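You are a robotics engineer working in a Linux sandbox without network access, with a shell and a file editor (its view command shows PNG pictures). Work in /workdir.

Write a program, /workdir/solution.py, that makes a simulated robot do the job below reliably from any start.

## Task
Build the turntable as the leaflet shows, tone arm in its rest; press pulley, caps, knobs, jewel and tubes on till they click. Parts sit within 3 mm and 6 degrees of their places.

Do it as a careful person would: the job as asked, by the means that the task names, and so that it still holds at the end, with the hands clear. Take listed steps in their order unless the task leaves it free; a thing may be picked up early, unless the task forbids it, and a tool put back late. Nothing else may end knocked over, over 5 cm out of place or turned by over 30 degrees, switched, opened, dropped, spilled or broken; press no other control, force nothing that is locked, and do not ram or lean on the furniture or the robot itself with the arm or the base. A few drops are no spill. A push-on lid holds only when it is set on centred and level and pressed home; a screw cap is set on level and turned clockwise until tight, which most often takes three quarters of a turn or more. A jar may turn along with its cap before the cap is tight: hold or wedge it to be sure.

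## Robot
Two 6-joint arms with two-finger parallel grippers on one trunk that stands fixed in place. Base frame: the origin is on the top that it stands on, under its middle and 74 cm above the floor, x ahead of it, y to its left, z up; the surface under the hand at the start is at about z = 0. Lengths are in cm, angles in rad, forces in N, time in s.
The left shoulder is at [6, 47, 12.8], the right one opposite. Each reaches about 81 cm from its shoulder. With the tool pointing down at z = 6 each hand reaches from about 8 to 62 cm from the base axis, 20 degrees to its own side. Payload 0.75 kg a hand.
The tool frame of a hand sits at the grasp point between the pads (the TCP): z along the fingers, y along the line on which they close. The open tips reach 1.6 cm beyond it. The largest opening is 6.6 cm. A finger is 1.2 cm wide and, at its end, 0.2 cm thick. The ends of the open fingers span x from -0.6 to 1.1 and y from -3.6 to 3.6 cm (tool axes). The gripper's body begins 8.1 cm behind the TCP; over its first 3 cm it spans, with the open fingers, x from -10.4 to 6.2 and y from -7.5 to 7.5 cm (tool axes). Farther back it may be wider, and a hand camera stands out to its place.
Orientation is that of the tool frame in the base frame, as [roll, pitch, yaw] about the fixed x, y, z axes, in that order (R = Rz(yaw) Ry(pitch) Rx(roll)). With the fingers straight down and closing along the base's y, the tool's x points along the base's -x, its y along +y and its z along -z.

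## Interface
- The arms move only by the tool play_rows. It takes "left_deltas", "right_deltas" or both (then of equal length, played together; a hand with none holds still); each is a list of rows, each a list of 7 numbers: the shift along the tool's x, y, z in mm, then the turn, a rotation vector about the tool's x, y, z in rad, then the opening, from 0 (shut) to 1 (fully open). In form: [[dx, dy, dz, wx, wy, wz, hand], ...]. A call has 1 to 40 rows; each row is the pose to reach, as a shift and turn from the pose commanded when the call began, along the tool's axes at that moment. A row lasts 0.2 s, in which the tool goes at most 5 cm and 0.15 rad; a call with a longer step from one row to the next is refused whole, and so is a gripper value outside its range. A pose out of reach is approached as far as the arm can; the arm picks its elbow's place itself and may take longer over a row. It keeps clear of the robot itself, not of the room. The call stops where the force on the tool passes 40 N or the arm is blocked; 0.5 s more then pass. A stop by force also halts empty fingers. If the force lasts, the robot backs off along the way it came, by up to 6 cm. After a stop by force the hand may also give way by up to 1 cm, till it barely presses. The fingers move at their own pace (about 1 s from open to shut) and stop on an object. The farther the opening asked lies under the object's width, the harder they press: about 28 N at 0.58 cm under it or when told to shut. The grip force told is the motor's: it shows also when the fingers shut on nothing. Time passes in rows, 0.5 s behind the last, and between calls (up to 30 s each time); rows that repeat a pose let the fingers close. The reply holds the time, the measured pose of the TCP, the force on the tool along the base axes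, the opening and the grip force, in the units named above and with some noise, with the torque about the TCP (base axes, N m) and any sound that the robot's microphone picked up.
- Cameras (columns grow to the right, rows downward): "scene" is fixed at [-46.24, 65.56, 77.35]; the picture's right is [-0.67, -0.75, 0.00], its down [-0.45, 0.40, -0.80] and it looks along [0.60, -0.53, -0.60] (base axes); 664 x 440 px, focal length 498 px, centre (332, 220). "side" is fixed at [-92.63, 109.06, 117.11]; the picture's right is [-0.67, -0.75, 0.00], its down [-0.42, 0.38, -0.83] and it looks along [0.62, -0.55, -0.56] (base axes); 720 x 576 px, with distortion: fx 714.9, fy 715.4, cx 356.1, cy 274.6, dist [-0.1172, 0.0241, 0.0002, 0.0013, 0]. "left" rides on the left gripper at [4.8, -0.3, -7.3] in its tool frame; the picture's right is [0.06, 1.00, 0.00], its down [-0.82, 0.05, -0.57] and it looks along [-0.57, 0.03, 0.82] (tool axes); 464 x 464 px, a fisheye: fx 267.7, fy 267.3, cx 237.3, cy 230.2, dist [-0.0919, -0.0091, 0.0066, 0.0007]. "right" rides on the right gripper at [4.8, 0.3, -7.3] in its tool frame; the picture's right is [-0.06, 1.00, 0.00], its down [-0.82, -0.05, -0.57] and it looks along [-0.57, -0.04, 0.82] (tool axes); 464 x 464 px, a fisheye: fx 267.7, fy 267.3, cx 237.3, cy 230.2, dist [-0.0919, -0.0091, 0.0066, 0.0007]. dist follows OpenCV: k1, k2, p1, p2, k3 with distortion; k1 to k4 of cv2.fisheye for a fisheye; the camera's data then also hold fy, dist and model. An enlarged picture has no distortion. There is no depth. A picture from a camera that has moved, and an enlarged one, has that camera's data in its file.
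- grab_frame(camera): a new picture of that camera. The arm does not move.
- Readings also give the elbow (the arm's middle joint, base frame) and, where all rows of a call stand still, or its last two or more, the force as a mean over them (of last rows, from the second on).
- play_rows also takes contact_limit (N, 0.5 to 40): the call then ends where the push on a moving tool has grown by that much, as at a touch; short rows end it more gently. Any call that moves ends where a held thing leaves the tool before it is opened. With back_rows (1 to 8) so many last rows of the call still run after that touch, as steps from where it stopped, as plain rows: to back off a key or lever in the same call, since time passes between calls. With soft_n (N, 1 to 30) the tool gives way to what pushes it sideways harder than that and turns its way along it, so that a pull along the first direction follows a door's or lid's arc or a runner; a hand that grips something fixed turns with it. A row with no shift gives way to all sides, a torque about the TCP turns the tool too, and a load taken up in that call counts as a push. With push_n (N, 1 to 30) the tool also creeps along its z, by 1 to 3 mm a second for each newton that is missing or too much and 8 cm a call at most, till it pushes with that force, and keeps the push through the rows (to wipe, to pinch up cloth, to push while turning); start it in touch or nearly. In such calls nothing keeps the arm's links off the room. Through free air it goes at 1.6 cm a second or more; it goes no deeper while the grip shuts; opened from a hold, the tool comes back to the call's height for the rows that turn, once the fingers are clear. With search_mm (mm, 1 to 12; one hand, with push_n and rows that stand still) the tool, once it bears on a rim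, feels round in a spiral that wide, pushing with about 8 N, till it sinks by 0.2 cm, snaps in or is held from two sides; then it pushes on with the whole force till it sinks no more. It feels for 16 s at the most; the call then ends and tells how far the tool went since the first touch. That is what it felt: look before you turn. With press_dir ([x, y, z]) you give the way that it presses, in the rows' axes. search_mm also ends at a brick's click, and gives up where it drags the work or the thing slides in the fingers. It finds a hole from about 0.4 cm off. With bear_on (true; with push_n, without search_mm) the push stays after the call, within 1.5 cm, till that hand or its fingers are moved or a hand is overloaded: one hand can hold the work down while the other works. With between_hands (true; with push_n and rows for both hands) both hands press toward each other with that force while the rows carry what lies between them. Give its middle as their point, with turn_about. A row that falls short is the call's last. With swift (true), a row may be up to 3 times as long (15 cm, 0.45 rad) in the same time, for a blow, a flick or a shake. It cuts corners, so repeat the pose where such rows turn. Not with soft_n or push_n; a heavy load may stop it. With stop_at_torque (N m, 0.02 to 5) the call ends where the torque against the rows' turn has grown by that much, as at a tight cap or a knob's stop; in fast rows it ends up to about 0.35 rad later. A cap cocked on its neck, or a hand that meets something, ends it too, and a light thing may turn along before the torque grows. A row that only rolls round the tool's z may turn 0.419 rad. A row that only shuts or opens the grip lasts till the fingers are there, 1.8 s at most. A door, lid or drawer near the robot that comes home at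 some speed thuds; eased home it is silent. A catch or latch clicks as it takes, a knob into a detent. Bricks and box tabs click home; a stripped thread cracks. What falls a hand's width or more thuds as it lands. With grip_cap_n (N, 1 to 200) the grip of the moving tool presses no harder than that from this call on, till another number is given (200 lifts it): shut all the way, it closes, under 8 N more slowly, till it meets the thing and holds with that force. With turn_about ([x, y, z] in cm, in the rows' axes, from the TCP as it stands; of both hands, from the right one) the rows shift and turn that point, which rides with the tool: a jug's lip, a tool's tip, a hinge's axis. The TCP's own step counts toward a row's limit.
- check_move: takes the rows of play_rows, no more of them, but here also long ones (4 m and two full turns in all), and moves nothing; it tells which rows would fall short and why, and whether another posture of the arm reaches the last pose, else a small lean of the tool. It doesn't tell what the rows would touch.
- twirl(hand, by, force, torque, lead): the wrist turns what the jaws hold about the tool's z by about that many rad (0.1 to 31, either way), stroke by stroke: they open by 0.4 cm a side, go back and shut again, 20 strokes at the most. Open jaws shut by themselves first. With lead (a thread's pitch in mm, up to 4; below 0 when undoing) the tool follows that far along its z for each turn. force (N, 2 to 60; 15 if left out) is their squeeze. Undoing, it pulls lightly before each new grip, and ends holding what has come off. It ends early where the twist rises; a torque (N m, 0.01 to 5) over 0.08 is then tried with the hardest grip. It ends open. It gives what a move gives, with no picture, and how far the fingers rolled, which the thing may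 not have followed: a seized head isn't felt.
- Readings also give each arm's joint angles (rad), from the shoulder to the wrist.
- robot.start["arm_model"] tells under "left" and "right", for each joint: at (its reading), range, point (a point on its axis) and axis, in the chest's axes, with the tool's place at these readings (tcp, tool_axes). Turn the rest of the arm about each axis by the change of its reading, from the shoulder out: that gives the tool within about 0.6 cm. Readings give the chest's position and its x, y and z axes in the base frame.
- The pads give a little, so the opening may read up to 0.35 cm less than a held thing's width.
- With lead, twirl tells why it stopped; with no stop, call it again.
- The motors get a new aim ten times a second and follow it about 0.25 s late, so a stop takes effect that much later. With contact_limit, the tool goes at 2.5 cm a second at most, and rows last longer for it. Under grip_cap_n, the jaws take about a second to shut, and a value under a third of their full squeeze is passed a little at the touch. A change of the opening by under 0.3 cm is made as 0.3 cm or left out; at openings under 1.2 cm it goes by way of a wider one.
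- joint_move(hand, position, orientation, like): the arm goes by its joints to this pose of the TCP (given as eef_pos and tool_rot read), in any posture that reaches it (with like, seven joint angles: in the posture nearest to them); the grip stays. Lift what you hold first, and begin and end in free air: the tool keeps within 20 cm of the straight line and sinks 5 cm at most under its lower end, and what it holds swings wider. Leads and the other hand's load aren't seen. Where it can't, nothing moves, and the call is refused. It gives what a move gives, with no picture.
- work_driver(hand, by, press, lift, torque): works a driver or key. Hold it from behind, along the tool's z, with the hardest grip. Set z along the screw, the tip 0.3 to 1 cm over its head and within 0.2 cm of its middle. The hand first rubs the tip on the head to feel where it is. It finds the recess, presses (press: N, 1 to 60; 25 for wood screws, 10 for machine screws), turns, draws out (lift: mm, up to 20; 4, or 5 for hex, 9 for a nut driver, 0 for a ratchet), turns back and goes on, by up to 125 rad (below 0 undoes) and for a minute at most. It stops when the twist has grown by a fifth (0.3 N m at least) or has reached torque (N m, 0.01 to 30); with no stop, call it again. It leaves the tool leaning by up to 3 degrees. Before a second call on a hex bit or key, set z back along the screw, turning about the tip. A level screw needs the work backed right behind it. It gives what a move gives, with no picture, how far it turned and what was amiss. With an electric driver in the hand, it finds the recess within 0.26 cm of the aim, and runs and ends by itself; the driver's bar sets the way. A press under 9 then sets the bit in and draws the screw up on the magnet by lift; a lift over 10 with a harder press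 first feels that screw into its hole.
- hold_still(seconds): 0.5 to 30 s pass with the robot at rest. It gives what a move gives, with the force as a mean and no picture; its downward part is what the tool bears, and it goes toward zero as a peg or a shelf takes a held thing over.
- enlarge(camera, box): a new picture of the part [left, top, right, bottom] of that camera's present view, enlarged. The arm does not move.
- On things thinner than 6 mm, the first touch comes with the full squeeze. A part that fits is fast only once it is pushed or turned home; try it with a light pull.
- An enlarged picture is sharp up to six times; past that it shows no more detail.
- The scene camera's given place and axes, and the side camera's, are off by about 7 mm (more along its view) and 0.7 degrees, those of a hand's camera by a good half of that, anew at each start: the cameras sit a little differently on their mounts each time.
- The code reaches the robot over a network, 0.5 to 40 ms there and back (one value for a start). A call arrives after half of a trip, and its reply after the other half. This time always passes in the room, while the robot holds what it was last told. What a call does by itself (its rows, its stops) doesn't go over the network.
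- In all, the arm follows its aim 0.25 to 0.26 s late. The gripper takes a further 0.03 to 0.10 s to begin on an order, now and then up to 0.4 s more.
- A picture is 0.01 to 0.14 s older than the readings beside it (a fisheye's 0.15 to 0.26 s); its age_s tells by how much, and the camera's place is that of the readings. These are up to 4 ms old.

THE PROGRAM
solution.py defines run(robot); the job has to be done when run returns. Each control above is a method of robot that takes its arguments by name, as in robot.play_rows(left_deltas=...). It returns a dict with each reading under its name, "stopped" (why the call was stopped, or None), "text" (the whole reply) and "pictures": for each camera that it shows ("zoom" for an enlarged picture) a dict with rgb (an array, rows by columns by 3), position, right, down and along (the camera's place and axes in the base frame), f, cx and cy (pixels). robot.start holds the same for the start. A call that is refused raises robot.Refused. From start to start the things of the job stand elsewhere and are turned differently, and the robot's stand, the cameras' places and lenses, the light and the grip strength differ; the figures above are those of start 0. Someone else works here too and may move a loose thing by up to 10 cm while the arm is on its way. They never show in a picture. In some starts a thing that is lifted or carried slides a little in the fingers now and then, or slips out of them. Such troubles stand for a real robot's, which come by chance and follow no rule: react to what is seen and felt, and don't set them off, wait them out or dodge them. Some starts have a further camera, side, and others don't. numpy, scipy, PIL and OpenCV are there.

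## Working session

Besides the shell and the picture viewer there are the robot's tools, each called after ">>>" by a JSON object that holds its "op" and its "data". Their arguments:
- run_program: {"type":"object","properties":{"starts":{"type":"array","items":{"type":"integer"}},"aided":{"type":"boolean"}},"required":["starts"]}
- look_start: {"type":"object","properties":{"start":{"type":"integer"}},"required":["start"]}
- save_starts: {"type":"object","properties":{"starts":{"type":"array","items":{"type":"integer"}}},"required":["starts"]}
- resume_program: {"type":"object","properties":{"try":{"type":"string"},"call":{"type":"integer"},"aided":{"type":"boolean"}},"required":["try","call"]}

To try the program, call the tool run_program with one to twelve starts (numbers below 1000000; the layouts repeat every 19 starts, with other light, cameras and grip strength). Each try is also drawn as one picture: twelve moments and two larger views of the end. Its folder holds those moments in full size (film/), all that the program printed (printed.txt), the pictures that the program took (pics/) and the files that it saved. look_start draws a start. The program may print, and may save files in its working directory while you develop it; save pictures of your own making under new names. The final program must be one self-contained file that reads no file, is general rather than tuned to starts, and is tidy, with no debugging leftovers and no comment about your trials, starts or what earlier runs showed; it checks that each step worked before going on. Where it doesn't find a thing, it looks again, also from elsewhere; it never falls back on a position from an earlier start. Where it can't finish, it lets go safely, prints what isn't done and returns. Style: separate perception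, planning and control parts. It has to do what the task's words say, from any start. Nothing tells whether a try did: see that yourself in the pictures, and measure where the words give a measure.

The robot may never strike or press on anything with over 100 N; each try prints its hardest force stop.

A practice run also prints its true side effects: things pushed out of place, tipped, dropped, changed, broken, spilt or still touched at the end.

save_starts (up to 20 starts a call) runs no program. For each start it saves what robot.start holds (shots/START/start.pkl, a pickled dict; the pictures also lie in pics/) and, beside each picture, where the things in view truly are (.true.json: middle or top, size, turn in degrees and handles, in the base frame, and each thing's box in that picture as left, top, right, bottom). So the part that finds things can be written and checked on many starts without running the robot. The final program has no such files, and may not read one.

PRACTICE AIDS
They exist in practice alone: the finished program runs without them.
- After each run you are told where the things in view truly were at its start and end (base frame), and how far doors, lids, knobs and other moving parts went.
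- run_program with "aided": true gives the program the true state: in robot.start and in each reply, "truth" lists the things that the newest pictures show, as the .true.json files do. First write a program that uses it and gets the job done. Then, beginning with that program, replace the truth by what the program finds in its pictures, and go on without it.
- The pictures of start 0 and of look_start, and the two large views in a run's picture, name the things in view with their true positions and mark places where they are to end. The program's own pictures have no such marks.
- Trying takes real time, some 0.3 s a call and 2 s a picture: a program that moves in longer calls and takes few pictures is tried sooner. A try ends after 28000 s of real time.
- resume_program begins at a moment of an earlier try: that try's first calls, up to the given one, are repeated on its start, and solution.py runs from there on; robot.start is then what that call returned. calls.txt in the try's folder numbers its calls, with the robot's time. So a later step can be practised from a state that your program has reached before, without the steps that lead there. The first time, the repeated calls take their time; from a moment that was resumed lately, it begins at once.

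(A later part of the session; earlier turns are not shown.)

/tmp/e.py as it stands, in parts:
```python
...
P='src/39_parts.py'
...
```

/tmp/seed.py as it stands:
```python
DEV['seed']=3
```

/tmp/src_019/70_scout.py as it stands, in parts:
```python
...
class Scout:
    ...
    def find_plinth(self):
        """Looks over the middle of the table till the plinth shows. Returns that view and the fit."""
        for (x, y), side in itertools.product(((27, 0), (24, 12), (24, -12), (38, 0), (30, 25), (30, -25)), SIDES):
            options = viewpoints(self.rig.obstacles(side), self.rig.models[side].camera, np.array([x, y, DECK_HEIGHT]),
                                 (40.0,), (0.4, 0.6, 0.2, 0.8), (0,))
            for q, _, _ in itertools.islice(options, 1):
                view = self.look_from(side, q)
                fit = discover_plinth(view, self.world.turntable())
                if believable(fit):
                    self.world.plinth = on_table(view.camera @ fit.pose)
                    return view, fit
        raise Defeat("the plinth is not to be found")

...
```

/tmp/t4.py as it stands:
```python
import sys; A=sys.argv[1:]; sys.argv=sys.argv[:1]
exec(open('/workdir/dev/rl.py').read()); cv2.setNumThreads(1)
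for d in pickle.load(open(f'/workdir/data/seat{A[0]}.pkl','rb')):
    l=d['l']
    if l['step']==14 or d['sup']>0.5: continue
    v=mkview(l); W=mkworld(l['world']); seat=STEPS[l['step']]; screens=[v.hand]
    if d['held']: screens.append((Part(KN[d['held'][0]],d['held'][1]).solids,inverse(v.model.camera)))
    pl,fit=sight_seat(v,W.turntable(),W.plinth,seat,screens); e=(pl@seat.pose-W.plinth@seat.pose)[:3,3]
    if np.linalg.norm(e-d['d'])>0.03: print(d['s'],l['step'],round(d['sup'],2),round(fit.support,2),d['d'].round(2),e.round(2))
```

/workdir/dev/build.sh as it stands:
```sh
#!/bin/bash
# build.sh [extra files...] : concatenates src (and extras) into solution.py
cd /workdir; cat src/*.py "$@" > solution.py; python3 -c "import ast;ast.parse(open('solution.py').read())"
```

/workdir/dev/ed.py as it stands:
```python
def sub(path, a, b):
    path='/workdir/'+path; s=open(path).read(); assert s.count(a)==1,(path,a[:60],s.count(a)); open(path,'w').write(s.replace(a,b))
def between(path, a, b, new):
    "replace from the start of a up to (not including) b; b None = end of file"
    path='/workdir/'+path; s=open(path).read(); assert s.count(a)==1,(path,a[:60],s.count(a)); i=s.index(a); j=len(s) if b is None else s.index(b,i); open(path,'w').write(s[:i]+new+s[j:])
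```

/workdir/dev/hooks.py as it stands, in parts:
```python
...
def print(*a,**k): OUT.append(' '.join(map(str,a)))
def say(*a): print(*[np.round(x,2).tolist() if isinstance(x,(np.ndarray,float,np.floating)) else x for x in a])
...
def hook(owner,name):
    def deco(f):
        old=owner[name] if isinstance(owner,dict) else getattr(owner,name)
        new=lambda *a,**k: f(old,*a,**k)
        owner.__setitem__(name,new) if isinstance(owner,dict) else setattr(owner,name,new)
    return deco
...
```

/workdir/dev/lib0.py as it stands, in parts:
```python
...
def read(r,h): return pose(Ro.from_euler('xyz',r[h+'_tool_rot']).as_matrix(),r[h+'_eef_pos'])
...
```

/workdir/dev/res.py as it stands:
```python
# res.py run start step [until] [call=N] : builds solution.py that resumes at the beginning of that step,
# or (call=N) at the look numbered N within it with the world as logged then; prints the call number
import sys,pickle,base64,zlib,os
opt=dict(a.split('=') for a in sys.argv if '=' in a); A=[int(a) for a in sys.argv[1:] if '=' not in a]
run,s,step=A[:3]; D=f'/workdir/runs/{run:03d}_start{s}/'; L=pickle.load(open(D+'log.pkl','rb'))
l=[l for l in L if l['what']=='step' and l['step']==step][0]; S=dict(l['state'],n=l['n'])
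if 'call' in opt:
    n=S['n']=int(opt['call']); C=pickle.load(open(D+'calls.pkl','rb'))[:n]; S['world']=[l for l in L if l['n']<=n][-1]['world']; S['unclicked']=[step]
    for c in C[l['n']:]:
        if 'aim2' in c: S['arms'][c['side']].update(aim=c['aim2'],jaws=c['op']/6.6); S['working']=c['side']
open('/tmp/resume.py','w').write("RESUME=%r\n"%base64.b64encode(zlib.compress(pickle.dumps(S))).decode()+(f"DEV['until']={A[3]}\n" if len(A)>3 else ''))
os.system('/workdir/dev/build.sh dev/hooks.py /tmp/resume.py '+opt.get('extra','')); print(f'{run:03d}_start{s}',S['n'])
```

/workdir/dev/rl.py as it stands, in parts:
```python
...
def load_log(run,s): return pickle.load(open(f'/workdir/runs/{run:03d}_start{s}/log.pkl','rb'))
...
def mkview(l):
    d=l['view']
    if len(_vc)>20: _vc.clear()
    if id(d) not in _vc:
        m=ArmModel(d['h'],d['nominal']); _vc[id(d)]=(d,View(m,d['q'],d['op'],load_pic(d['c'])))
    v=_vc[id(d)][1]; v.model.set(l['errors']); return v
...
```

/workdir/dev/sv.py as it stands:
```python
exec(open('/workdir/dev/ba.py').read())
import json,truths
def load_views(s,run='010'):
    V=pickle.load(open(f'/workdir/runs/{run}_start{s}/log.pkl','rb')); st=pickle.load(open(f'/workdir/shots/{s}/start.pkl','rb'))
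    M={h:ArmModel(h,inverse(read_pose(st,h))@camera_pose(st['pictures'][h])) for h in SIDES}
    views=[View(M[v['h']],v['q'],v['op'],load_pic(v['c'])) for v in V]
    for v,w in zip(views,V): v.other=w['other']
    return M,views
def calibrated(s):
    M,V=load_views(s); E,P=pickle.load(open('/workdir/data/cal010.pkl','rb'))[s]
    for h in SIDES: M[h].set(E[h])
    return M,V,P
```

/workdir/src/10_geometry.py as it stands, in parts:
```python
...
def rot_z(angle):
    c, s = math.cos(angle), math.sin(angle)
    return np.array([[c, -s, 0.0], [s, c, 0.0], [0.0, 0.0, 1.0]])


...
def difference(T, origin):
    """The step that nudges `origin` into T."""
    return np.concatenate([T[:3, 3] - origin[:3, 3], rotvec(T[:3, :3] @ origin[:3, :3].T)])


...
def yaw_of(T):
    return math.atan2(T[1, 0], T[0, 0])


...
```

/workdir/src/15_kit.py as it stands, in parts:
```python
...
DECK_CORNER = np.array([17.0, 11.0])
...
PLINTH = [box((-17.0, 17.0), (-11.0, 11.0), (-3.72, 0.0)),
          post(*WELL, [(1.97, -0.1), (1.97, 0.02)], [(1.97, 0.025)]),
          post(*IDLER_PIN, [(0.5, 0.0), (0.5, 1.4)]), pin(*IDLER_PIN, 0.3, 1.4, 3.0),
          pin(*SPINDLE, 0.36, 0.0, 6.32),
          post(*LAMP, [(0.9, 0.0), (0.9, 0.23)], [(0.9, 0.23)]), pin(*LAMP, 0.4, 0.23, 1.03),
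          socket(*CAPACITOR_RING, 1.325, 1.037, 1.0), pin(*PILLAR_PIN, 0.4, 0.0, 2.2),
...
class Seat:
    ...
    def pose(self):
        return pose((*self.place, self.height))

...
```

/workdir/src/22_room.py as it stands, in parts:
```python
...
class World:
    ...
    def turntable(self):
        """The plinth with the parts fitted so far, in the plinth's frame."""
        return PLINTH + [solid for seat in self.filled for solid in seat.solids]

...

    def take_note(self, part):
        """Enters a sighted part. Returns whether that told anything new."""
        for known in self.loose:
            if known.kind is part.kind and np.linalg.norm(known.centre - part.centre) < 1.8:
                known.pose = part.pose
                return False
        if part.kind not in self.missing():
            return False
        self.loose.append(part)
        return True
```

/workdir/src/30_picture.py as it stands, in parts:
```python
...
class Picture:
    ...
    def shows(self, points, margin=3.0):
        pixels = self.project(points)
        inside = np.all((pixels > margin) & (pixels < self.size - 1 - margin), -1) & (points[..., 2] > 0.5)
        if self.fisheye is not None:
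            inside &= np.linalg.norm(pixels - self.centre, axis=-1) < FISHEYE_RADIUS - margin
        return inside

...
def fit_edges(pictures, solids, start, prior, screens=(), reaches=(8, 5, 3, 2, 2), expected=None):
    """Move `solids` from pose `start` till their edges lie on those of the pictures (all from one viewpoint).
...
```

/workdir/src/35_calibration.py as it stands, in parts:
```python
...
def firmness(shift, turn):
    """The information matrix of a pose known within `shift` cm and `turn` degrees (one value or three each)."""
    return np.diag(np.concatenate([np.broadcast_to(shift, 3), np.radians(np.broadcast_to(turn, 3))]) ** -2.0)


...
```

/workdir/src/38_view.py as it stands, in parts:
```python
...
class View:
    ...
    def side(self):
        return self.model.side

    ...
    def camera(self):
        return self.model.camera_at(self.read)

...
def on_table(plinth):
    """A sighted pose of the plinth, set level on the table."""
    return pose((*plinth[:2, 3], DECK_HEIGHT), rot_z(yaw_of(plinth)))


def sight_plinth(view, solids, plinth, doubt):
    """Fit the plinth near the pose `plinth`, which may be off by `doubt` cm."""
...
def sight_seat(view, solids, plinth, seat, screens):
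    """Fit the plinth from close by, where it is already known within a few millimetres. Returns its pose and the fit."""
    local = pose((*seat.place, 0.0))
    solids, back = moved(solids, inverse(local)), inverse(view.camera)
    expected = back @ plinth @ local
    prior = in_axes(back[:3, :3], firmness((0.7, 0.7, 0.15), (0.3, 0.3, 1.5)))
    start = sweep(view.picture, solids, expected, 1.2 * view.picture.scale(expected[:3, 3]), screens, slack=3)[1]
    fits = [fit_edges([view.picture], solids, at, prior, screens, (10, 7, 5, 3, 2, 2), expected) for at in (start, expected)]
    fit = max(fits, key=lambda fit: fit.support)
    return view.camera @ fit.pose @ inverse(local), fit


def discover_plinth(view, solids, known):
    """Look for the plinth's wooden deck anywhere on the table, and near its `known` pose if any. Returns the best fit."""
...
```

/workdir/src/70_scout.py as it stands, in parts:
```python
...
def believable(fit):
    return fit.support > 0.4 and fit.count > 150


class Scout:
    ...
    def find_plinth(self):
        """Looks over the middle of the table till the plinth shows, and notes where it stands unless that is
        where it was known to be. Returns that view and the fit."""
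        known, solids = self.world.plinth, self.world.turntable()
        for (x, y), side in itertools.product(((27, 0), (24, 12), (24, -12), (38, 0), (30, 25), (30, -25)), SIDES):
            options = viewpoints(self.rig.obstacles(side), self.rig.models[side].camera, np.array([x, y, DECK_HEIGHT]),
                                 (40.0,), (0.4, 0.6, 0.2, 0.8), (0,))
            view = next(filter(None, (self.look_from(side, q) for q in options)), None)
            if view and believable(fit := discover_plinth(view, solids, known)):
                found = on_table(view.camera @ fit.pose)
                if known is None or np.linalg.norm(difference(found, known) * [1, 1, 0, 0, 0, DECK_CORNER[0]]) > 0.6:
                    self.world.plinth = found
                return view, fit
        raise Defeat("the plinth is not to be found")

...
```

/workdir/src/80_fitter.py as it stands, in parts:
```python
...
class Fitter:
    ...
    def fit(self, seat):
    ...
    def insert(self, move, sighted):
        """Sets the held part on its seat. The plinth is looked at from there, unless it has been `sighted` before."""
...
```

```bash
cd /workdir && python3 - <<'E'
import sys; sys.path.insert(0,'dev')
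from ed import *
sub('src/38_view.py','firmness((0.7, 0.7, 0.15), (0.3, 0.3, 1.5))','firmness((0.7, 0.7, 0.25), (0.3, 0.3, 1.5))')
sub('src/38_view.py','''    fits = [fit_edges([view.picture], solids, at, prior, screens, (10, 7, 5, 3, 2, 2), expected) for at in (start, expected)]
''','''    fits = [fit_edges([view.picture], solids, at, prior, screens, (*wide, 10, 7, 5, 3, 2, 2), expected)
            for at, wide in ((start, ()), (start, (16,)), (expected, ()))]
''')
E
sed -i "s/ or d\['sup'\]>0.5//; s/>0.03: print/>0.04: print/" /tmp/t4.py; export OMP_NUM_THREADS=1 OPENBLAS_NUM_THREADS=1; time (python3 /tmp/t4.py 37 & python3 /tmp/t4.py 41; wait)
cat > /tmp/shift.py <<'E'
@hook(Fitter,'insert')
def _(old,self,move,sighted):
    i=DEV['step']
    if i in(13,18) and i not in DEV.setdefault('shifted',[]):
        DEV['shifted'].append(i); say('plinth was',self.world.plinth[:2,3],yaw_of(self.world.plinth)*57.3); DEV['fail']=1
    old(self,move,sighted)
@hook(Fitter,'look_ahead')
def _(old,self,move):
    if 14 not in DEV.setdefault('shifted',[]): DEV['shifted'].append(14); DEV['fail']=2
    r=old(self,move); say(' ahead',((r-self.world.plinth)@move.seat.pose)[:3,3]); return r
@hook(globals(),'sight_seat')
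def _(old,*a):
    p,f=old(*a)
    if DEV.get('fail'):
        f.support=0.1
        if DEV['fail']==1: W=DEV['rig'].world; W.plinth=W.plinth@pose((5,-4,0),rot_z(0.15))
        DEV['fail']=0
    return p,f
@hook(globals(),'discover_plinth')
def _(old,view,*a):
    f=old(view,*a); T=view.camera@f.pose; say(' discover',view.side,f.support,f.count,T[:3,3],yaw_of(T)*57.3); return f
E
python3 dev/res.py 41 53 13 extra=/tmp/shift.py
```

```text
49 1 0.52 0.52 [-0.07 -0.01 -0.04] [-0.06 -0.01 -0.11]
59 11 0.29 0.63 [0.34 0.32 0.15] [0.44 0.36 0.41]
59 11 0.55 0.55 [0.44 0.43 0.03] [0.41 0.39 0.09]
47 9 0.61 0.62 [-0.02  0.17  0.2 ] [-0.04  0.16  0.24]
041_start53 365
real	1m26.869s
user	2m43.280s
sys	0m0.315s
```

```bash
cd /workdir && python3 - <<'E'
import sys; sys.path.insert(0,'dev')
from ed import *
sub('src/70_scout.py','''        """Looks over the middle of the table till the plinth shows, and notes where it stands unless that is
        where it was known to be. Returns that view and the fit."""
        known, solids = self.world.plinth, self.world.turntable()
''','''        """Looks over the middle of the table till the plinth shows. Returns that view and the fit."""
''')
sub('src/70_scout.py','''            if view and believable(fit := discover_plinth(view, solids, known)):
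                found = on_table(view.camera @ fit.pose)
                if known is None or np.linalg.norm(difference(found, known) * [1, 1, 0, 0, 0, DECK_CORNER[0]]) > 0.6:
                    self.world.plinth = found
''','''            if view and believable(fit := discover_plinth(view, self.world.turntable(), self.world.plinth)):
                self.world.note_plinth(on_table(view.camera @ fit.pose))
''')
sub('src/22_room.py','''    def take_note(self, part):''','''    def note_plinth(self, sighted):
        """Enters a sighted pose of the plinth, unless it bears out the known one."""
        if self.plinth is None or np.linalg.norm(difference(sighted, self.plinth) * [1, 1, 0, 0, 0, DECK_CORNER[0]]) > 0.7:
            self.plinth = sighted
            for part in self.loose:
                part.can_wait = False

    def take_note(self, part):''')
E
python3 dev/res.py 41 53 13 extra=/tmp/shift.py
```

```text
041_start53 365
```

>>> {"op": "resume_program", "data": {"try": "041_start53", "call": 365}}

```text
start 53: the program ran to its end; ended at 1133 s after 235 calls; force stops 0; side effects: none; picture: runs/042_start53/film.png
truly, at the start (base frame, cm): turntable plinth middle [30.7, -12.9, 5.5], turned 92.0 degrees; motor middle [2.9, 25.9, 2.3], turned 86.0 degrees; idler wheel middle [13.5, 5.2, 0.5], turned -79.0 degrees; thrust bearing middle [27.5, 36.7, 0.6], turned -47.0 degrees; drive drum middle [13.4, 16.1, 1.3], turned 117.0 degrees; platter middle [38.8, 21.1, 1.9], turned -12.0 degrees; counterweight middle [21.7, -40.8, 0.7], turned -88.0 degrees; arm rest middle [45.8, -29.1, 2.9], turned -42.0 degrees; arm pillar middle [33.5, -56.2, 2.9], turned -6.0 degrees; capacitor middle [42.8, -64.7, 1.9], turned -170.0 degrees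; tone arm middle [33.6, -35.0, 1.6], turned -88.0 degrees; motor pulley middle [32.0, -41.1, 0.7], turned -46.0 degrees; idler cap middle [26.8, -40.7, 0.6], turned -77.0 degrees; spindle cap middle [27.4, -54.6, 0.7], turned 123.0 degrees; lamp jewel middle [18.8, -45.9, 0.7], turned 52.0 degrees; plain knob middle [34.7, -49.3, 0.9], turned 173.0 degrees
truly, at the end (base frame, cm): turntable plinth middle [30.7, -13.0, 5.5], turned 92.0 degrees; motor middle [30.7, -25.7, 4.5], turned 28.0 degrees; idler wheel middle [28.7, -24.1, 6.5], turned -48.0 degrees; thrust bearing middle [30.4, -20.0, 5.2], turned -59.0 degrees; drive drum middle [30.5, -19.9, 7.0], turned 74.0 degrees; platter middle [30.4, -20.0, 8.1], turned 65.0 degrees; counterweight middle [21.7, -7.1, 11.0], turned -89.0 degrees; arm rest middle [34.0, -6.6, 7.5], turned -88.0 degrees; arm pillar middle [25.0, -6.9, 7.5], turned 71.0 degrees; capacitor middle [21.9, -12.1, 6.5], turned -78.0 degrees; tone arm middle [30.5, -6.8, 10.1], turned 92.0 degrees; motor pulley middle [30.7, -25.7, 6.5], turned -61.0 degrees; idler cap middle [28.7, -24.2, 7.5], turned -1.0 degrees; spindle cap middle [30.5, -20.0, 10.8], turned -176.0 degrees; lamp jewel middle [39.7, -10.8, 5.5], turned 143.0 degrees; plain knob middle [38.4, 1.1, 5.7], turned -141.0 degrees
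The turntable is built.
```

```bash
cd /workdir && grep -vE "held|after|verdict|hint" runs/042_start53/dev.txt | cut -c1-150
```

```text
13 tube call 367
 move  right 0 -50 ly seat [38.62, -42.4, 1.08] cost 4.31 cpu 2
 hover 0.58 [38.72, -42.4, 1.01]
plinth was [30.65, -13.44] 91.28
 discover left 0.47 900 [30.66, -13.48, 4.7] 91.23
tube: the plinth did not show where it was expected; trying again
 search find_again ['tube'] -> [] calls 9
 move  right 0 90 ly relay [38.97, -42.44, 1.07] cost 4.6 cpu 7
 hover 0.47 [39.0, -42.44, 1.07]
 move  right 0 50 ly seat [36.01, -48.01, 1.09] cost 3.58 cpu 0
 hover 0.59 [36.11, -48.1, 1.05]
 down [0.05, 0.02, 1.01] [0.5, 0.13] [-0.01, 0.01]
 press 2,5,9 (-1,1,13)  -1,9,21 (25,-6,-5) snap 2,4,-2 (26,-8,-1)  CLICK
14 platter call 425
 move  left 0 0 up relay [39.16, 20.57, 1.95] cost 3.32 cpu 1
 hover 0.78 [39.2, 20.49, 2.05]
 move  right 0 30 up seat [13.07, 18.94, 1.9] cost 2.32 cpu 1
 discover left 0.47 900 [30.68, -13.49, 4.67] 91.31
platter: the plinth did not show where it was expected; trying again
 move  right 0 -30 up seat [13.07, 18.94, 1.9] cost 2.42 cpu 0
 ahead [0.05, 0.08, 0.05]
 hover 0.65 [12.92, 19.09, 1.88]
 down [0.1, -0.08, 2.88] [2.12, 0.93, -0.09] [-0.05, -0.04]
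 press 0,1,-1 (-5,-4,-9)  1,2,8 (-3,-5,-22)  4,4,-1 (-4,-4,-20)  
15 spindle cap call 474
 move  right 0 0 up seat [26.79, -55.08, 0.62] cost 1.17 cpu 0
 hover 0.69 [26.94, -55.03, 0.6]
 down [-0.01, -0.04, 1.26] [0.27] [0.0, 0.07]
 press 0,0,2 (0,7,27)  2,2,11 (4,6,4)  1,3,16 (1,2,-4) snap 0,0,0 (1,1,-2)  CLICK
16 arm rest call 490
 move  right 90 0 up seat [45.55, -29.68, 2.89] cost 1.02 cpu 0
 hover 0.54 [45.57, -29.6, 2.89]
 down [-0.04, -0.12, 1.8] [1.04, -0.03] [0.03, 0.03]
 press 1,1,2 (3,3,-3)  3,5,12 (4,1,-7)  1,2,0 (4,2,1)  
17 arm pillar call 511
 move  right 0 0 up seat [32.96, -56.71, 2.88] cost 1.0 cpu 0
 hover 0.71 [33.1, -56.63, 2.88]
 down [-0.13, 0.05, 2.56] [1.56, 0.39, 0.15] [0.01, 0.05]
 press 0,0,2 (1,5,15)  0,2,3 (0,0,4)  -2,-3,-3 (-2,0,5)  
18 tone arm call 532
 move  right 90 0 up seat [33.24, -35.57, 1.5] cost 1.17 cpu 0
 hover 0.66 [33.26, -35.57, 1.52]
plinth was [30.66, -13.48] 91.23
 discover left 0.48 900 [30.66, -13.49, 4.7] 91.18
tone arm: the plinth did not show where it was expected; trying again
 search find_again ['tone arm'] -> [] calls 9
 move  right 90 -12 up seat [33.19, -35.54, 1.52] cost 1.34 cpu 10
 hover 0.68 [33.17, -35.64, 1.56]
 down [0.04, 0.05, 2.22] [1.28, 0.08] [0.09, -0.08]
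 press 0,2,2 (9,-8,8)  0,-3,5 (-2,-4,0)  0,0,0 (-2,-5,1)  
19 counterweight call 578
 move  right 0 0 up seat [21.33, -41.13, 0.64] cost 1.09 cpu 0
 hover 0.63 [21.43, -41.17, 0.65]
 down [0.03, 0.02, 2.13] [0.92, 0.27, 0.1] [-0.1, -0.06]
 press -2,-4,7 (-10,-6,10)  -3,-4,6 (-12,-5,9)  -1,-2,0 (-15,-7,11)  
The turntable is built.
```

```bash
cd /workdir && cat > /tmp/t7.py <<'E'
import sys; A=sys.argv[1:]; sys.argv=sys.argv[:1]
exec(open('/workdir/dev/rl.py').read()); cv2.setNumThreads(1)
r=int(A[0])
for s in range(int(A[1]),int(A[2])):
    L=load_log(r,s); st=[l for l in L if l['what']=='step'][0]; P=st['world']['plinth']; o=[]
    for l in L:
        if l['what']=='look' and l['phase']=='calibrate':
            l['errors']=st['state']['arms'][l['view']['h']]['errors']; v=mkview(l)
            o.append((v.side[0],sight_plinth(v,PLINTH,P,1.0).support))
            if len(o)==1: flip=sight_plinth(v,PLINTH,P@pose(rotation=rot_z(math.pi)),1.0).support; off=sight_plinth(v,PLINTH,P@pose((7,0,0)),1.0).support
    print(s,f'flip {flip:.2f} off {off:.2f} |',' '.join(f'{h}{100*x:.0f}' for h,x in o),flush=True)
E
export OMP_NUM_THREADS=1 OPENBLAS_NUM_THREADS=1; time (python3 /tmp/t7.py 37 36 48 & python3 /tmp/t7.py 41 48 60; wait)
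```

```text
36 flip 0.23 off 0.15 | l49 l46 l61 l56 l59 l58 r50 r54 r55 r55 r57
48 flip 0.22 off 0.13 | l38 r44 r49 r56 r52 r58 r55 l41 l47 l45 l43 l49
49 flip 0.14 off 0.13 | l46 l43 l61 l52 l48 l54 r53 r54 r51 r59 r57
37 flip 0.21 off 0.13 | l44 l42 l53 l53 l51 l51 r57 r62 r58 r58 r61
38 flip 0.22 off 0.20 | l48 l49 l44 l46 l51 l51 r54 r53 r53 r58 r60
50 flip 0.21 off 0.11 | l43 r49 r58 r59 r57 r60 r61 l39 l57 l49 l52 l51 l50
39 flip 0.23 off 0.14 | l44 l44 l51 l50 l55 l55 r61 r59 r55 r58 r61
51 flip 0.23 off 0.21 | l53 l55 l61 l55 l62 l62 r44 r43 r47 r40 r49 r51
52 flip 0.25 off 0.16 | l45 l41 l54 l62 l57 l54 r56 r53 r51 r51 r56
40 flip 0.25 off 0.15 | l45 l43 l55 l56 l54 l54 r49 r54 r49 r51 r52
53 flip 0.23 off 0.14 | l45 r54 r52 r54 r52 r59 r60 l45 l51 l55 l52 l58
41 flip 0.31 off 0.17 | l53 l46 l56 l57 l55 l58 r56 r56 r54 r58 r61
54 flip 0.25 off 0.16 | l42 l41 l53 l48 l54 l46 r62 r56 r63 r61 r59
42 flip 0.22 off 0.11 | l44 l43 l49 l49 l54 l52 r54 r56 r52 r58 r62
55 flip 0.21 off 0.13 | l43 l41 l59 l50 l50 l51 r57 r60 r57 r60 r61
43 flip 0.25 off 0.13 | l45 l45 l53 l58 l54 l56 r58 r56 r57 r58 r56
56 flip 0.20 off 0.13 | l46 l43 l62 l53 l56 l54 r47 r54 r50 r51 r54
44 flip 0.24 off 0.14 | l48 l43 l57 l52 l52 l53 r63 r56 r55 r57 r57
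57 flip 0.22 off 0.21 | l51 l52 l55 l53 l58 l61 r55 r55 r57 r61 r61
45 flip 0.25 off 0.16 | l50 l48 l61 l58 l59 l57 r57 r54 r53 r56 r57
58 flip 0.22 off 0.14 | l42 l40 l48 l50 l53 l56 r61 r59 r52 r56 r61
46 flip 0.17 off 0.14 | l42 l42 l57 l54 l58 l48 r60 r62 r61 r64 r62
59 flip 0.28 off 0.17 | l49 l45 l55 l55 l52 l54 r58 r62 r58 r60 r63
47 flip 0.22 off 0.12 | l51 l55 l57 l58 l65 l62 r51 r59 r57 r59 r57
real	0m14.908s
user	0m27.684s
sys	0m0.594s
```

```bash
cd /workdir && python3 - <<'E'
import sys; sys.path.insert(0,'dev')
from ed import *
sub('src/70_scout.py','fit.support > 0.4 and','fit.support > 0.36 and')
E
cat dev/drops.py; cat dev/dr.py; echo "DEV['seed']=5" > /tmp/seed.py; dev/build.sh dev/hooks.py /tmp/seed.py dev/drops.py
```

```text
# drops each part (of the steps in DEV['drop']) once on its way; goes on after a defeat
DEV.setdefault('drop',set(range(20))); DEV.setdefault('seed',0)
@hook(Arm,'rows_to')
def _(old,self,aims,jaws):
    rows=old(self,aims,jaws)
    if DEV.get('step') in DEV['drop'] and DEV.get('phase') in('insert','put_down') and self.load and len(rows)>12:
        DEV['drop'].discard(DEV['step']); R=np.random.default_rng([DEV['seed'],DEV['step'],int(abs(self.model.errors[0])*1e4)])
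        k=int(R.integers(3,7) if R.random()<0.5 else R.integers(5,len(rows)-6)); DEV['aim']=aims[k+3]
        rows=[r[:6]+[jaws if i<k else 1.0] for i,r in enumerate(rows[:k+4])]; say('  DROP row',k,'of',len(aims),tool_pose(self.side,aims[k+1])[:3,3].round())
    return rows
@hook(Arm,'play')
def _(old,self,aims):
    try: old(self,aims)
    finally:
        if 'aim' in DEV: self.aim=DEV.pop('aim').copy(); CALLS[-1]['aim2']=self.aim.copy()
@hook(Rig,'look')
def _(old,self,side):
    if len(CALLS)>DEV.get('cap',1e9): raise Defeat('dev call cap')
    return old(self,side)
@hook(Fitter,'fit')
def _(old,self,seat):
    DEV['cap']=len(CALLS)+DEV.get('most',220)
    try: old(self,seat)
    except Defeat as e:
        if 'dev stop' in str(e): raise
        say('  DEFEAT',e); DEV['cap']=1e9; self.stand_down(); self.in_doubt=None
        if STEPS.index(seat) in(0,3,14,17,18): raise
# dr.py run [starts] : one line per step of a drop run
import sys,glob,re
for f in sorted(glob.glob(f'/workdir/runs/{int(sys.argv[1]):03d}_start*/dev.txt')):
    if sys.argv[2:] and f.split('start')[1].split('/')[0] not in sys.argv[2:]: continue
    print('==',f.split('/')[-2]); out=[]
    for l in open(f):
        l=l.rstrip()
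        if m:=re.match(r'(\d+) (.*) call (\d+)',l): out.append([f'{m[1]} {m[2]} @{m[3]}:'])
        elif not out: continue
        elif 'DROP' in l: out[-1].append('DROP'+l[l.index('['):].replace('.0','').replace(' ',''))
        elif m:=re.match(r' move (.*?) ?(left|right) (\S+) (\S+) (\S+) (\S+) (\[.*\])',l): out[-1].append(f"{m[1]}{m[2][0]}{m[4]}{m[5]}{'>'*(m[6]=='relay')}"+(str([round(x) for x in eval(m[7])]).replace(' ','') if any('DROP' in o or '!' in o for o in out[-1]) else ''))
        elif m:=re.match(r' search find_again (.*) -> (.*) calls (\d+)',l): out[-1].append(f"S{m[3]}{'x'*(m[1]==m[2])}")
        elif 'trying again' in l and 'not hold' not in l: out[-1].append('!'+l.split(': ')[1].split(';')[0][-22:])
        elif 'trying again' in l and not out[-1][-1].startswith('DROP'): out[-1].append('!lost')
        elif 'DEFEAT' in l or 'Traceback' in l or 'Stopped' in l: out[-1].append(l.strip())
    for o in out:
        if len(o)>2: print(' '.join(o)[:330])
```

>>> {"op": "run_program", "data": {"starts": [48,49,50,51,54,55,57,58], "aided": true}}

```text
start 48: the program ran to its end; ended at 2371 s after 1116 calls; force stops 6, the hardest at 50 N; side effects: none; picture: runs/043_start48/film.png
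truly, at the start (base frame, cm): turntable plinth middle [35.0, 9.7, 5.5], turned -91.0 degrees; motor middle [11.8, 17.0, 2.3], turned -18.0 degrees; idler wheel middle [32.6, 51.1, 0.5], turned -177.0 degrees; thrust bearing middle [41.5, 52.7, 0.6], turned -170.0 degrees; drive drum middle [6.2, 29.0, 1.3], turned 7.0 degrees; platter middle [37.4, 38.4, 1.9], turned 93.0 degrees; counterweight middle [11.6, -28.4, 0.7], turned 28.0 degrees; arm rest middle [20.1, 3.9, 2.9], turned -165.0 degrees; arm pillar middle [20.5, -41.4, 2.9], turned 140.0 degrees; capacitor middle [24.8, -31.2, 1.9], turned -32.0 degrees; tone arm middle [52.5, -19.2, 1.6], turned 36.0 degrees; motor pulley middle [33.3, -16.6, 0.7], turned -76.0 degrees; idler cap middle [14.6, -6.6, 0.6], turned 40.0 degrees; spindle cap middle [19.3, -1.5, 0.7], turned 114.0 degrees; lamp jewel middle [41.9, -27.0, 0.7], turned -130.0 degrees; plain knob middle [33.5, -10.9, 0.9], turned 91.0 degrees
truly, at the end (base frame, cm): turntable plinth middle [35.0, 9.6, 5.5], turned -91.0 degrees; motor middle [35.7, 22.5, 4.5], turned 16.0 degrees; idler wheel middle [41.9, 40.9, 3.0], turned 136.0 degrees; thrust bearing middle [35.6, 16.6, 5.2], turned 121.0 degrees; drive drum middle [35.6, 16.6, 7.1], turned 40.0 degrees; platter middle [39.8, 37.9, 1.9], turned 92.0 degrees; counterweight middle [11.6, -28.4, 0.7], turned 28.0 degrees; arm rest middle [20.1, 3.9, 2.9], turned -165.0 degrees; arm pillar middle [20.5, -41.4, 2.9], turned 140.0 degrees; capacitor middle [43.8, 8.3, 6.5], turned 38.0 degrees; tone arm middle [52.5, -19.2, 1.6], turned 36.0 degrees; motor pulley middle [35.7, 22.5, 6.5], turned 171.0 degrees; idler cap middle [37.6, 20.7, 7.5], turned 22.0 degrees; spindle cap middle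 [19.3, -1.5, 0.7], turned 114.0 degrees; lamp jewel middle [26.0, 8.0, 5.5], turned 49.0 degrees; plain knob middle [26.6, -4.0, 5.7], turned 167.0 degrees
Not done: idler wheel, platter, spindle cap, arm rest, arm pillar, tone arm, counterweight

start 49: the program ran to its end; ended at 2779 s after 1294 calls; force stops 1, the hardest at 53 N; side effects: none; picture: runs/043_start49/film.png
truly, at the start (base frame, cm): turntable plinth middle [33.9, 8.2, 5.5], turned -96.0 degrees; motor middle [29.7, 44.0, 2.3], turned -75.0 degrees; idler wheel middle [5.2, 25.9, 0.5], turned 177.0 degrees; thrust bearing middle [30.1, 61.6, 0.6], turned -163.0 degrees; drive drum middle [16.0, 23.1, 1.3], turned -11.0 degrees; platter middle [45.5, 43.0, 1.9], turned 70.0 degrees; counterweight middle [40.8, -33.1, 0.7], turned -73.0 degrees; arm rest middle [13.7, -15.3, 2.9], turned -127.0 degrees; arm pillar middle [27.6, -24.1, 2.9], turned -119.0 degrees; capacitor middle [10.1, -10.9, 1.9], turned 73.0 degrees; tone arm middle [34.0, -14.0, 1.6], turned -94.0 degrees; motor pulley middle [9.0, -20.1, 0.7], turned -55.0 degrees; idler cap middle [48.1, -19.8, 0.6], turned -132.0 degrees; spindle cap middle [41.8, -19.8, 0.7], turned -116.0 degrees; lamp jewel middle [9.6, -25.2, 0.7], turned -22.0 degrees; plain knob middle [8.3, -5.3, 0.9], turned 94.0 degrees
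truly, at the end (base frame, cm): turntable plinth middle [33.9, 8.2, 5.5], turned -96.0 degrees; motor middle [35.8, 20.8, 4.5], turned -142.0 degrees; idler wheel middle [37.5, 19.0, 6.5], turned -177.0 degrees; thrust bearing middle [35.2, 15.1, 5.2], turned 149.0 degrees; drive drum middle [35.1, 15.1, 7.1], turned -30.0 degrees; platter middle [37.6, 22.4, 7.7], turned -15.0 degrees; counterweight middle [40.8, -33.1, 0.7], turned -73.0 degrees; arm rest middle [13.8, -15.4, 2.9], turned -128.0 degrees; arm pillar middle [27.6, -24.1, 2.9], turned -119.0 degrees; capacitor middle [42.5, 6.0, 6.5], turned -103.0 degrees; tone arm middle [10.3, 11.1, 1.6], turned 0.0 degrees; motor pulley middle [35.8, 20.8, 6.5], turned -29.0 degrees; idler cap middle [37.5, 19.0, 7.5], turned -170.0 degrees; spindle cap middle [41.8, -19.8, 0.7], turned -116.0 degrees; lamp jewel middle [24.7, 7.4, 5.5], turned 104.0 degrees; plain knob middle [28.6, -5.1, 5.7], turned -90.0 degrees
Not done: knob, platter, spindle cap, arm rest, arm pillar, tone arm, counterweight

start 50: the program ran to its end; ended at 3060 s after 1340 calls; force stops 0; side effects: none; picture: runs/043_start50/film.png
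truly, at the start (base frame, cm): turntable plinth middle [32.8, 10.2, 5.5], turned -91.0 degrees; motor middle [12.3, 24.0, 2.3], turned 99.0 degrees; idler wheel middle [17.1, 32.8, 0.5], turned 1.0 degrees; thrust bearing middle [25.1, 42.3, 0.6], turned -21.0 degrees; drive drum middle [38.7, 53.8, 1.3], turned 55.0 degrees; platter middle [38.0, 38.5, 1.9], turned -90.0 degrees; counterweight middle [17.2, 3.8, 0.7], turned 102.0 degrees; arm rest middle [43.1, -21.1, 2.9], turned -168.0 degrees; arm pillar middle [25.3, -19.6, 2.9], turned 131.0 degrees; capacitor middle [24.2, -45.7, 1.9], turned -151.0 degrees; tone arm middle [47.3, 12.9, 1.6], turned 180.0 degrees; motor pulley middle [49.2, -1.6, 0.7], turned -137.0 degrees; idler cap middle [16.2, -31.4, 0.6], turned -47.0 degrees; spindle cap middle [40.0, -29.7, 0.7], turned -177.0 degrees; lamp jewel middle [15.4, -10.9, 0.7], turned -164.0 degrees; plain knob middle [32.4, -42.2, 0.9], turned -14.0 degrees
truly, at the end (base frame, cm): turntable plinth middle [32.8, 10.2, 5.5], turned -91.0 degrees; motor middle [33.6, 22.9, 4.5], turned 114.0 degrees; idler wheel middle [23.5, 31.7, 0.5], turned -10.0 degrees; drive drum middle [33.5, 17.2, 7.0], turned -24.0 degrees; platter middle [33.4, 17.2, 8.1], turned -136.0 degrees; counterweight middle [41.5, 3.8, 11.0], turned 45.0 degrees; arm rest middle [29.2, 4.1, 7.5], turned -91.0 degrees; arm pillar middle [38.2, 3.9, 7.5], turned -123.0 degrees; capacitor middle [41.6, 8.8, 6.5], turned -62.0 degrees; tone arm middle [32.7, 4.0, 10.1], turned -92.0 degrees; motor pulley middle [52.1, 4.8, 0.7], turned -85.0 degrees; idler cap middle [35.5, 21.3, 7.5], turned -56.0 degrees; spindle cap middle [33.5, 17.2, 10.8], turned -106.0 degrees; lamp jewel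 middle [23.8, 8.6, 5.5], turned -152.0 degrees; plain knob middle [24.3, -3.4, 5.7], turned 0.0 degrees; plain knob middle [24.8, 25.2, 5.7], turned 94.0 degrees
Not done: motor pulley, idler wheel

start 51: the program ran to its end; ended at 1894 s after 942 calls; force stops 0; side effects: none; picture: runs/043_start51/film.png
truly, at the start (base frame, cm): turntable plinth middle [22.1, 5.3, 5.5], turned 101.0 degrees; motor middle [1.6, 20.6, 2.3], turned -151.0 degrees; idler wheel middle [19.0, 32.9, 0.5], turned 161.0 degrees; thrust bearing middle [42.2, 51.7, 0.6], turned 45.0 degrees; drive drum middle [26.5, 53.2, 1.3], turned 121.0 degrees; platter middle [39.2, 36.3, 1.9], turned 98.0 degrees; counterweight middle [40.2, -2.1, 0.7], turned -44.0 degrees; arm rest middle [34.5, -33.8, 2.9], turned -158.0 degrees; arm pillar middle [27.1, -51.3, 2.9], turned 133.0 degrees; capacitor middle [26.9, -36.6, 1.9], turned -137.0 degrees; tone arm middle [47.3, -20.7, 1.6], turned -173.0 degrees; motor pulley middle [22.8, -21.7, 0.7], turned 13.0 degrees; idler cap middle [34.3, -23.5, 0.6], turned 129.0 degrees; spindle cap middle [9.8, -19.8, 0.7], turned 113.0 degrees; lamp jewel middle [19.6, -40.9, 0.7], turned -128.0 degrees; plain knob middle [27.0, -20.1, 0.9], turned -118.0 degrees
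truly, at the end (base frame, cm): turntable plinth middle [22.1, 5.3, 5.5], turned 101.0 degrees; motor middle [24.1, -7.3, 4.5], turned 115.0 degrees; idler wheel middle [21.9, -6.1, 6.5], turned 56.0 degrees; thrust bearing middle [23.0, -1.7, 5.2], turned -37.0 degrees; drive drum middle [23.0, -1.7, 7.0], turned -35.0 degrees; platter middle [22.9, -1.6, 8.1], turned 62.0 degrees; counterweight middle [12.2, 9.6, 11.0], turned -139.0 degrees; arm rest middle [24.3, 12.0, 7.5], turned 100.0 degrees; arm pillar middle [15.5, 10.3, 7.5], turned 88.0 degrees; capacitor middle [13.2, 4.8, 6.5], turned -84.0 degrees; tone arm middle [20.9, 11.4, 10.1], turned 101.0 degrees; motor pulley middle [24.1, -7.3, 6.5], turned 86.0 degrees; idler cap middle [21.8, -6.1, 7.5], turned 168.0 degrees; spindle cap middle [22.9, -1.7, 10.8], turned 102.0 degrees; lamp jewel middle [30.6, 8.8, 5.5], turned 126.0 degrees; plain knob middle [23.2, 19.6, 5.7], turned -90.0 degrees
The turntable is built.

start 54: the program ran to its end; ended at 2325 s after 1165 calls; force stops 0; side effects: none; picture: runs/043_start54/film.png
truly, at the start (base frame, cm): turntable plinth middle [29.8, -5.7, 5.5], turned 10.0 degrees; motor middle [43.6, 15.0, 2.3], turned 168.0 degrees; idler wheel middle [23.0, 29.8, 0.5], turned 167.0 degrees; thrust bearing middle [19.8, 38.6, 0.6], turned 82.0 degrees; drive drum middle [40.4, 27.2, 1.3], turned -107.0 degrees; platter middle [38.4, 45.6, 1.9], turned -162.0 degrees; counterweight middle [10.1, -35.0, 0.7], turned 123.0 degrees; arm rest middle [33.9, -55.1, 2.9], turned 112.0 degrees; arm pillar middle [5.3, -12.1, 2.9], turned -112.0 degrees; capacitor middle [30.2, -34.1, 1.9], turned -80.0 degrees; tone arm middle [32.3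, -23.9, 1.6], turned -92.0 degrees; motor pulley middle [40.2, -27.9, 0.7], turned 68.0 degrees; idler cap middle [49.3, -25.4, 0.6], turned -145.0 degrees; spindle cap middle [53.9, -37.5, 0.7], turned -104.0 degrees; lamp jewel middle [17.9, -26.0, 0.7], turned 89.0 degrees; plain knob middle [29.2, -44.1, 0.9], turned -92.0 degrees
truly, at the end (base frame, cm): turntable plinth middle [29.8, -5.8, 5.5], turned 10.0 degrees; motor middle [17.1, -7.6, 4.5], turned -126.0 degrees; idler wheel middle [18.4, -5.3, 6.5], turned 57.0 degrees; thrust bearing middle [22.8, -6.6, 5.2], turned -85.0 degrees; drive drum middle [22.9, -6.6, 7.0], turned 102.0 degrees; platter middle [22.8, -6.5, 8.1], turned -4.0 degrees; counterweight middle [34.3, 4.0, 11.0], turned 155.0 degrees; arm rest middle [36.5, -8.1, 7.5], turned 11.0 degrees; arm pillar middle [34.9, 0.7, 7.5], turned 41.0 degrees; capacitor middle [29.4, 3.1, 6.5], turned -24.0 degrees; tone arm middle [35.9, -4.7, 10.1], turned 10.0 degrees; motor pulley middle [17.1, -7.6, 6.5], turned 95.0 degrees; idler cap middle [18.4, -5.4, 7.5], turned -145.0 degrees; spindle cap middle [22.8, -6.5, 10.8], turned 157.0 degrees; lamp jewel middle [33.2, -14.2, 5.6], turned -127.0 degrees; plain knob middle [44.1, -7.0, 5.7], turned -53.0 degrees
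The turntable is built.

start 55: the program ran to its end; ended at 2153 s after 1082 calls; force stops 0; side effects: none; picture: runs/043_start55/film.png
truly, at the start (base frame, cm): turntable plinth middle [31.7, 7.5, 5.5], turned -95.0 degrees; motor middle [12.1, 22.2, 2.3], turned -43.0 degrees; idler wheel middle [40.3, 56.9, 0.5], turned 82.0 degrees; thrust bearing middle [14.1, 62.2, 0.6], turned -171.0 degrees; drive drum middle [22.2, 36.2, 1.3], turned 59.0 degrees; platter middle [38.6, 39.2, 1.9], turned -86.0 degrees; counterweight middle [19.4, -40.3, 0.7], turned 48.0 degrees; arm rest middle [36.9, -33.2, 2.9], turned -143.0 degrees; arm pillar middle [14.9, -34.2, 2.9], turned 102.0 degrees; capacitor middle [58.4, -22.9, 1.9], turned -48.0 degrees; tone arm middle [36.8, -17.2, 1.6], turned -96.0 degrees; motor pulley middle [24.6, -41.6, 0.7], turned 45.0 degrees; idler cap middle [11.6, -7.3, 0.6], turned -166.0 degrees; spindle cap middle [51.7, -16.7, 0.7], turned 45.0 degrees; lamp jewel middle [44.0, -32.6, 0.7], turned -40.0 degrees; plain knob middle [50.6, -39.3, 0.9], turned 111.0 degrees
truly, at the end (base frame, cm): turntable plinth middle [31.6, 7.5, 5.5], turned -96.0 degrees; motor middle [33.4, 20.1, 4.5], turned -15.0 degrees; idler wheel middle [35.1, 18.3, 6.5], turned -96.0 degrees; thrust bearing middle [32.8, 14.4, 5.2], turned 128.0 degrees; drive drum middle [32.8, 14.4, 7.0], turned 9.0 degrees; platter middle [32.8, 14.4, 8.1], turned -137.0 degrees; counterweight middle [39.8, 0.4, 11.0], turned -159.0 degrees; arm rest middle [27.6, 1.7, 7.5], turned 85.0 degrees; arm pillar middle [36.5, 0.8, 7.5], turned 12.0 degrees; capacitor middle [40.3, 5.4, 6.5], turned -83.0 degrees; tone arm middle [31.0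, 1.3, 10.1], turned -96.0 degrees; motor pulley middle [33.4, 20.1, 6.5], turned 138.0 degrees; idler cap middle [35.1, 18.3, 7.5], turned -117.0 degrees; spindle cap middle [32.8, 14.4, 10.8], turned 83.0 degrees; lamp jewel middle [22.5, 6.5, 5.5], turned 57.0 degrees; plain knob middle [26.5, -5.9, 5.7], turned 166.0 degrees
The turntable is built.

start 57: the program ran to its end; ended at 609 s after 285 calls; force stops 0; side effects: none; picture: runs/043_start57/film.png
truly, at the start (base frame, cm): turntable plinth middle [18.4, 12.8, 5.5], turned 90.0 degrees; motor middle [17.5, 34.6, 2.3], turned -9.0 degrees; idler wheel middle [24.7, 34.4, 0.5], turned -136.0 degrees; thrust bearing middle [28.4, 52.9, 0.6], turned -111.0 degrees; drive drum middle [19.4, 49.2, 1.3], turned 63.0 degrees; platter middle [51.3, 42.2, 1.9], turned -96.0 degrees; counterweight middle [36.0, 5.9, 0.7], turned 77.0 degrees; arm rest middle [26.9, -30.4, 2.9], turned -171.0 degrees; arm pillar middle [47.6, -10.2, 2.9], turned 26.0 degrees; capacitor middle [47.4, -2.2, 1.9], turned 170.0 degrees; tone arm middle [46.9, -41.3, 1.6], turned 18.0 degrees; motor pulley middle [22.2, -48.4, 0.7], turned 68.0 degrees; idler cap middle [39.7, -10.5, 0.6], turned -20.0 degrees; spindle cap middle [22.2, -39.1, 0.7], turned 119.0 degrees; lamp jewel middle [26.4, -35.9, 0.7], turned 146.0 degrees; plain knob middle [25.7, -7.3, 0.9], turned -2.0 degrees
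truly, at the end (base frame, cm): turntable plinth middle [18.4, 12.8, 5.5], turned 90.0 degrees; motor middle [17.9, 0.1, 4.5], turned 171.0 degrees; idler wheel middle [24.7, 34.4, 0.5], turned -136.0 degrees; thrust bearing middle [28.4, 52.9, 0.6], turned -111.0 degrees; drive drum middle [19.4, 49.2, 1.3], turned 63.0 degrees; platter middle [51.3, 42.2, 1.9], turned -96.0 degrees; counterweight middle [36.0, 5.9, 0.7], turned 77.0 degrees; arm rest middle [26.9, -30.4, 2.9], turned -171.0 degrees; arm pillar middle [47.6, -10.2, 2.9], turned 26.0 degrees; capacitor middle [47.4, -2.2, 1.9], turned 170.0 degrees; tone arm middle [46.9, -41.3, 1.6], turned 18.0 degrees; motor pulley middle [22.2, -48.4, 0.7], turned 68.0 degrees; idler cap middle [39.7, -10.5, 0.6], turned -20.0 degrees; spindle cap middle [22.2, -39.1, 0.7], turned 119.0 degrees; lamp jewel middle [26.4, -35.9, 0.7], turned 146.0 degrees; plain knob middle [25.7, -7.3, 0.9], turned -2.0 degrees
Not done: motor pulley, idler wheel, thrust bearing, drive drum, idler cap, lamp jewel, knob, knob, knob, capacitor, tube, tube, tube, platter, spindl

start 58: the program ran to its end; ended at 2698 s after 1326 calls; force stops 0; side effects: none; picture: runs/043_start58/film.png
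truly, at the start (base frame, cm): turntable plinth middle [31.6, -2.3, 5.5], turned -92.0 degrees; motor middle [23.4, 26.9, 2.3], turned -127.0 degrees; idler wheel middle [14.6, 2.2, 0.5], turned 172.0 degrees; thrust bearing middle [16.2, 26.1, 0.6], turned -74.0 degrees; drive drum middle [16.9, 35.8, 1.3], turned 58.0 degrees; platter middle [41.1, 33.9, 1.9], turned -103.0 degrees; counterweight middle [8.5, -15.9, 0.7], turned 97.0 degrees; arm rest middle [55.0, -29.9, 2.9], turned -40.0 degrees; arm pillar middle [35.4, -32.5, 2.9], turned 100.0 degrees; capacitor middle [9.5, -20.4, 1.9], turned 125.0 degrees; tone arm middle [24.4, -40.0, 1.6], turned -171.0 degrees; motor pulley middle [8.4, -34.3, 0.7], turned 110.0 degrees; idler cap middle [34.4, -51.9, 0.6], turned 56.0 degrees; spindle cap middle [60.2, -29.3, 0.7], turned -126.0 degrees; lamp jewel middle [44.7, -24.7, 0.7], turned 111.0 degrees; plain knob middle [41.3, -29.6, 0.9], turned 76.0 degrees
truly, at the end (base frame, cm): 
Not done: spindle cap, counterweight
```

```bash
cd /workdir; python3 dev/dr.py 43 | awk '/^==/ || /DEFEAT|Stopped|Traceback|!/ || length($0)>150' | cut -c1-300; grep -c DROP runs/043_*/dev.txt | tr '\n' ' '; tail -12 runs/043_start57/dev.txt | cut -c1-160
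```

```text
== 043_start48
2 idler wheel @194: l0up DROP[40,36,13] S97 l45ly[33,45,4] !lost DEFEAT dev call cap
14 platter @890: l0up !e left arm was stopped S11 l-12up[37,38,2] !e left arm was stopped S11 l12up[37,38,2] !e left arm was stopped S11 l0up[38,38,2] !e left arm was stopped S11 l-12up[38,38,2] !e left arm was stopped S11 l12up[38,38,2] !e left arm was stopped S11 l-20up[39,38,2] !came down on some
== 043_start49
9 knob @632: platterl0up> DROP[41,41,14] S9 l58ly[46,44,4] platterl-12up>[45,44,2] l45ly[45,45,4] S68 platterl-12up>[31,40,2] l-105DOWN>[30,40,4] S33 platterl-12up>[47,42,2] l105DOWN>[47,42,4] S57 platterl-12up>[31,41,2] DEFEAT dev call cap
10 capacitor @864: knobl105DOWN> !e left arm was stopped S34 l12up[11,-11,2] DROP[27,-6,16] S12 r90ly>[36,-16,1] r50ly[36,-48,1]
14 platter @1072: l0up DROP[35,14,19] DEFEAT dev call cap Stopped: dev call cap.
== 043_start50
1 motor pulley @132: l20up DROP[44,9,17] S52 l-50ly[23,25,5] l-58ly[24,25,5] S47 l-50ly[22,9,5] l-45ly[24,9,5] S37 l-45ly[22,9,5] l-58ly[24,9,5] S34 l-45ly[22,8,6] l-45ly[24,9,5] DEFEAT dev call cap
2 idler wheel @357: l0up DROP[26,25,15] S20 motor pulleyl-40ly>[22,8,5] S148 motor pulleyl90ly>[22,8,5] motor pulleyl50ly>[22,9,5] S31 motor pulleyl50ly>[22,9,5] !lost DEFEAT dev call cap
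== 043_start51
== 043_start54
0 motor @61: l0up DROP[43,13,19] S10 l12up[44,15,2] !s not go onto its seat S10 l-12up[44,16,2]
== 043_start55
== 043_start57
0 motor @60: l0up S9 l0up DROP[25,22,22] S12 l75ly>[13,36,2] r-45ly[39,15,2] !s not go onto its seat S19 l-50ly[42,23,2] !lost S21 l-90ly>[38,25,2] l45ly[38,29,2] DEFEAT dev call cap Stopped: dev call cap.
== 043_start58
15 spindle cap @741: r-12up DROP[44,-6,20] S11 !ms to lie out of reach S10 !ms to lie out of reach S21 !ms to lie out of reach S20 r12up[49,-13,1] !s not go onto its seat S20 r12up[50,-12,1] !s not go onto its seat DEFEAT dev call cap
19 counterweight @1104: r0up DROP[28,-7,18] S60 r12up[5,-7,1] !it is not in its place S47 r-12up[40,-9,5] !it is not in its place DEFEAT dev call cap
runs/043_start48/dev.txt:14 runs/043_start49/dev.txt:15 runs/043_start50/dev.txt:20 runs/043_start51/dev.txt:20 runs/043_start54/dev.txt:20 runs/043_start55/dev.txt:20 runs/043_start57/dev.txt:1 runs/043_start58/dev.txt:20  search find_again ['motor'] -> [] calls 21
 move  left 0 -90 ly relay [37.9, 24.85, 1.66] cost 5.16 cpu 18
 hover 0.59 [37.94, 24.88, 1.6]
 held 0.39 [0.02, 0.01, -0.05] [-0.0, -0.0, 0.0]
 move  left 0 45 ly seat [38.03, 28.99, 1.6] cost 4.15 cpu 2
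 hover 0.61 [37.93, 29.01, 1.62]
 held 0.54 [0.03, 0.06, 0.03] [-0.0, -0.0, 0.0]
 down [0.0, 0.04, 2.71] [1.9, 0.81, 0.16] [-0.03, 0.01]
 press 2,-1,5 (-3,1,16)  0,-2,11 (-1,-3,12)  -3,4,-2 (-2,-1,12)  
  DEFEAT dev call cap
Stopped: dev call cap.
Not done: motor pulley, idler wheel, thrust bearing, drive drum, idler cap, lamp jewel, knob, knob, knob, capacitor, tube, tube, tube, platter, spindle cap, arm
```

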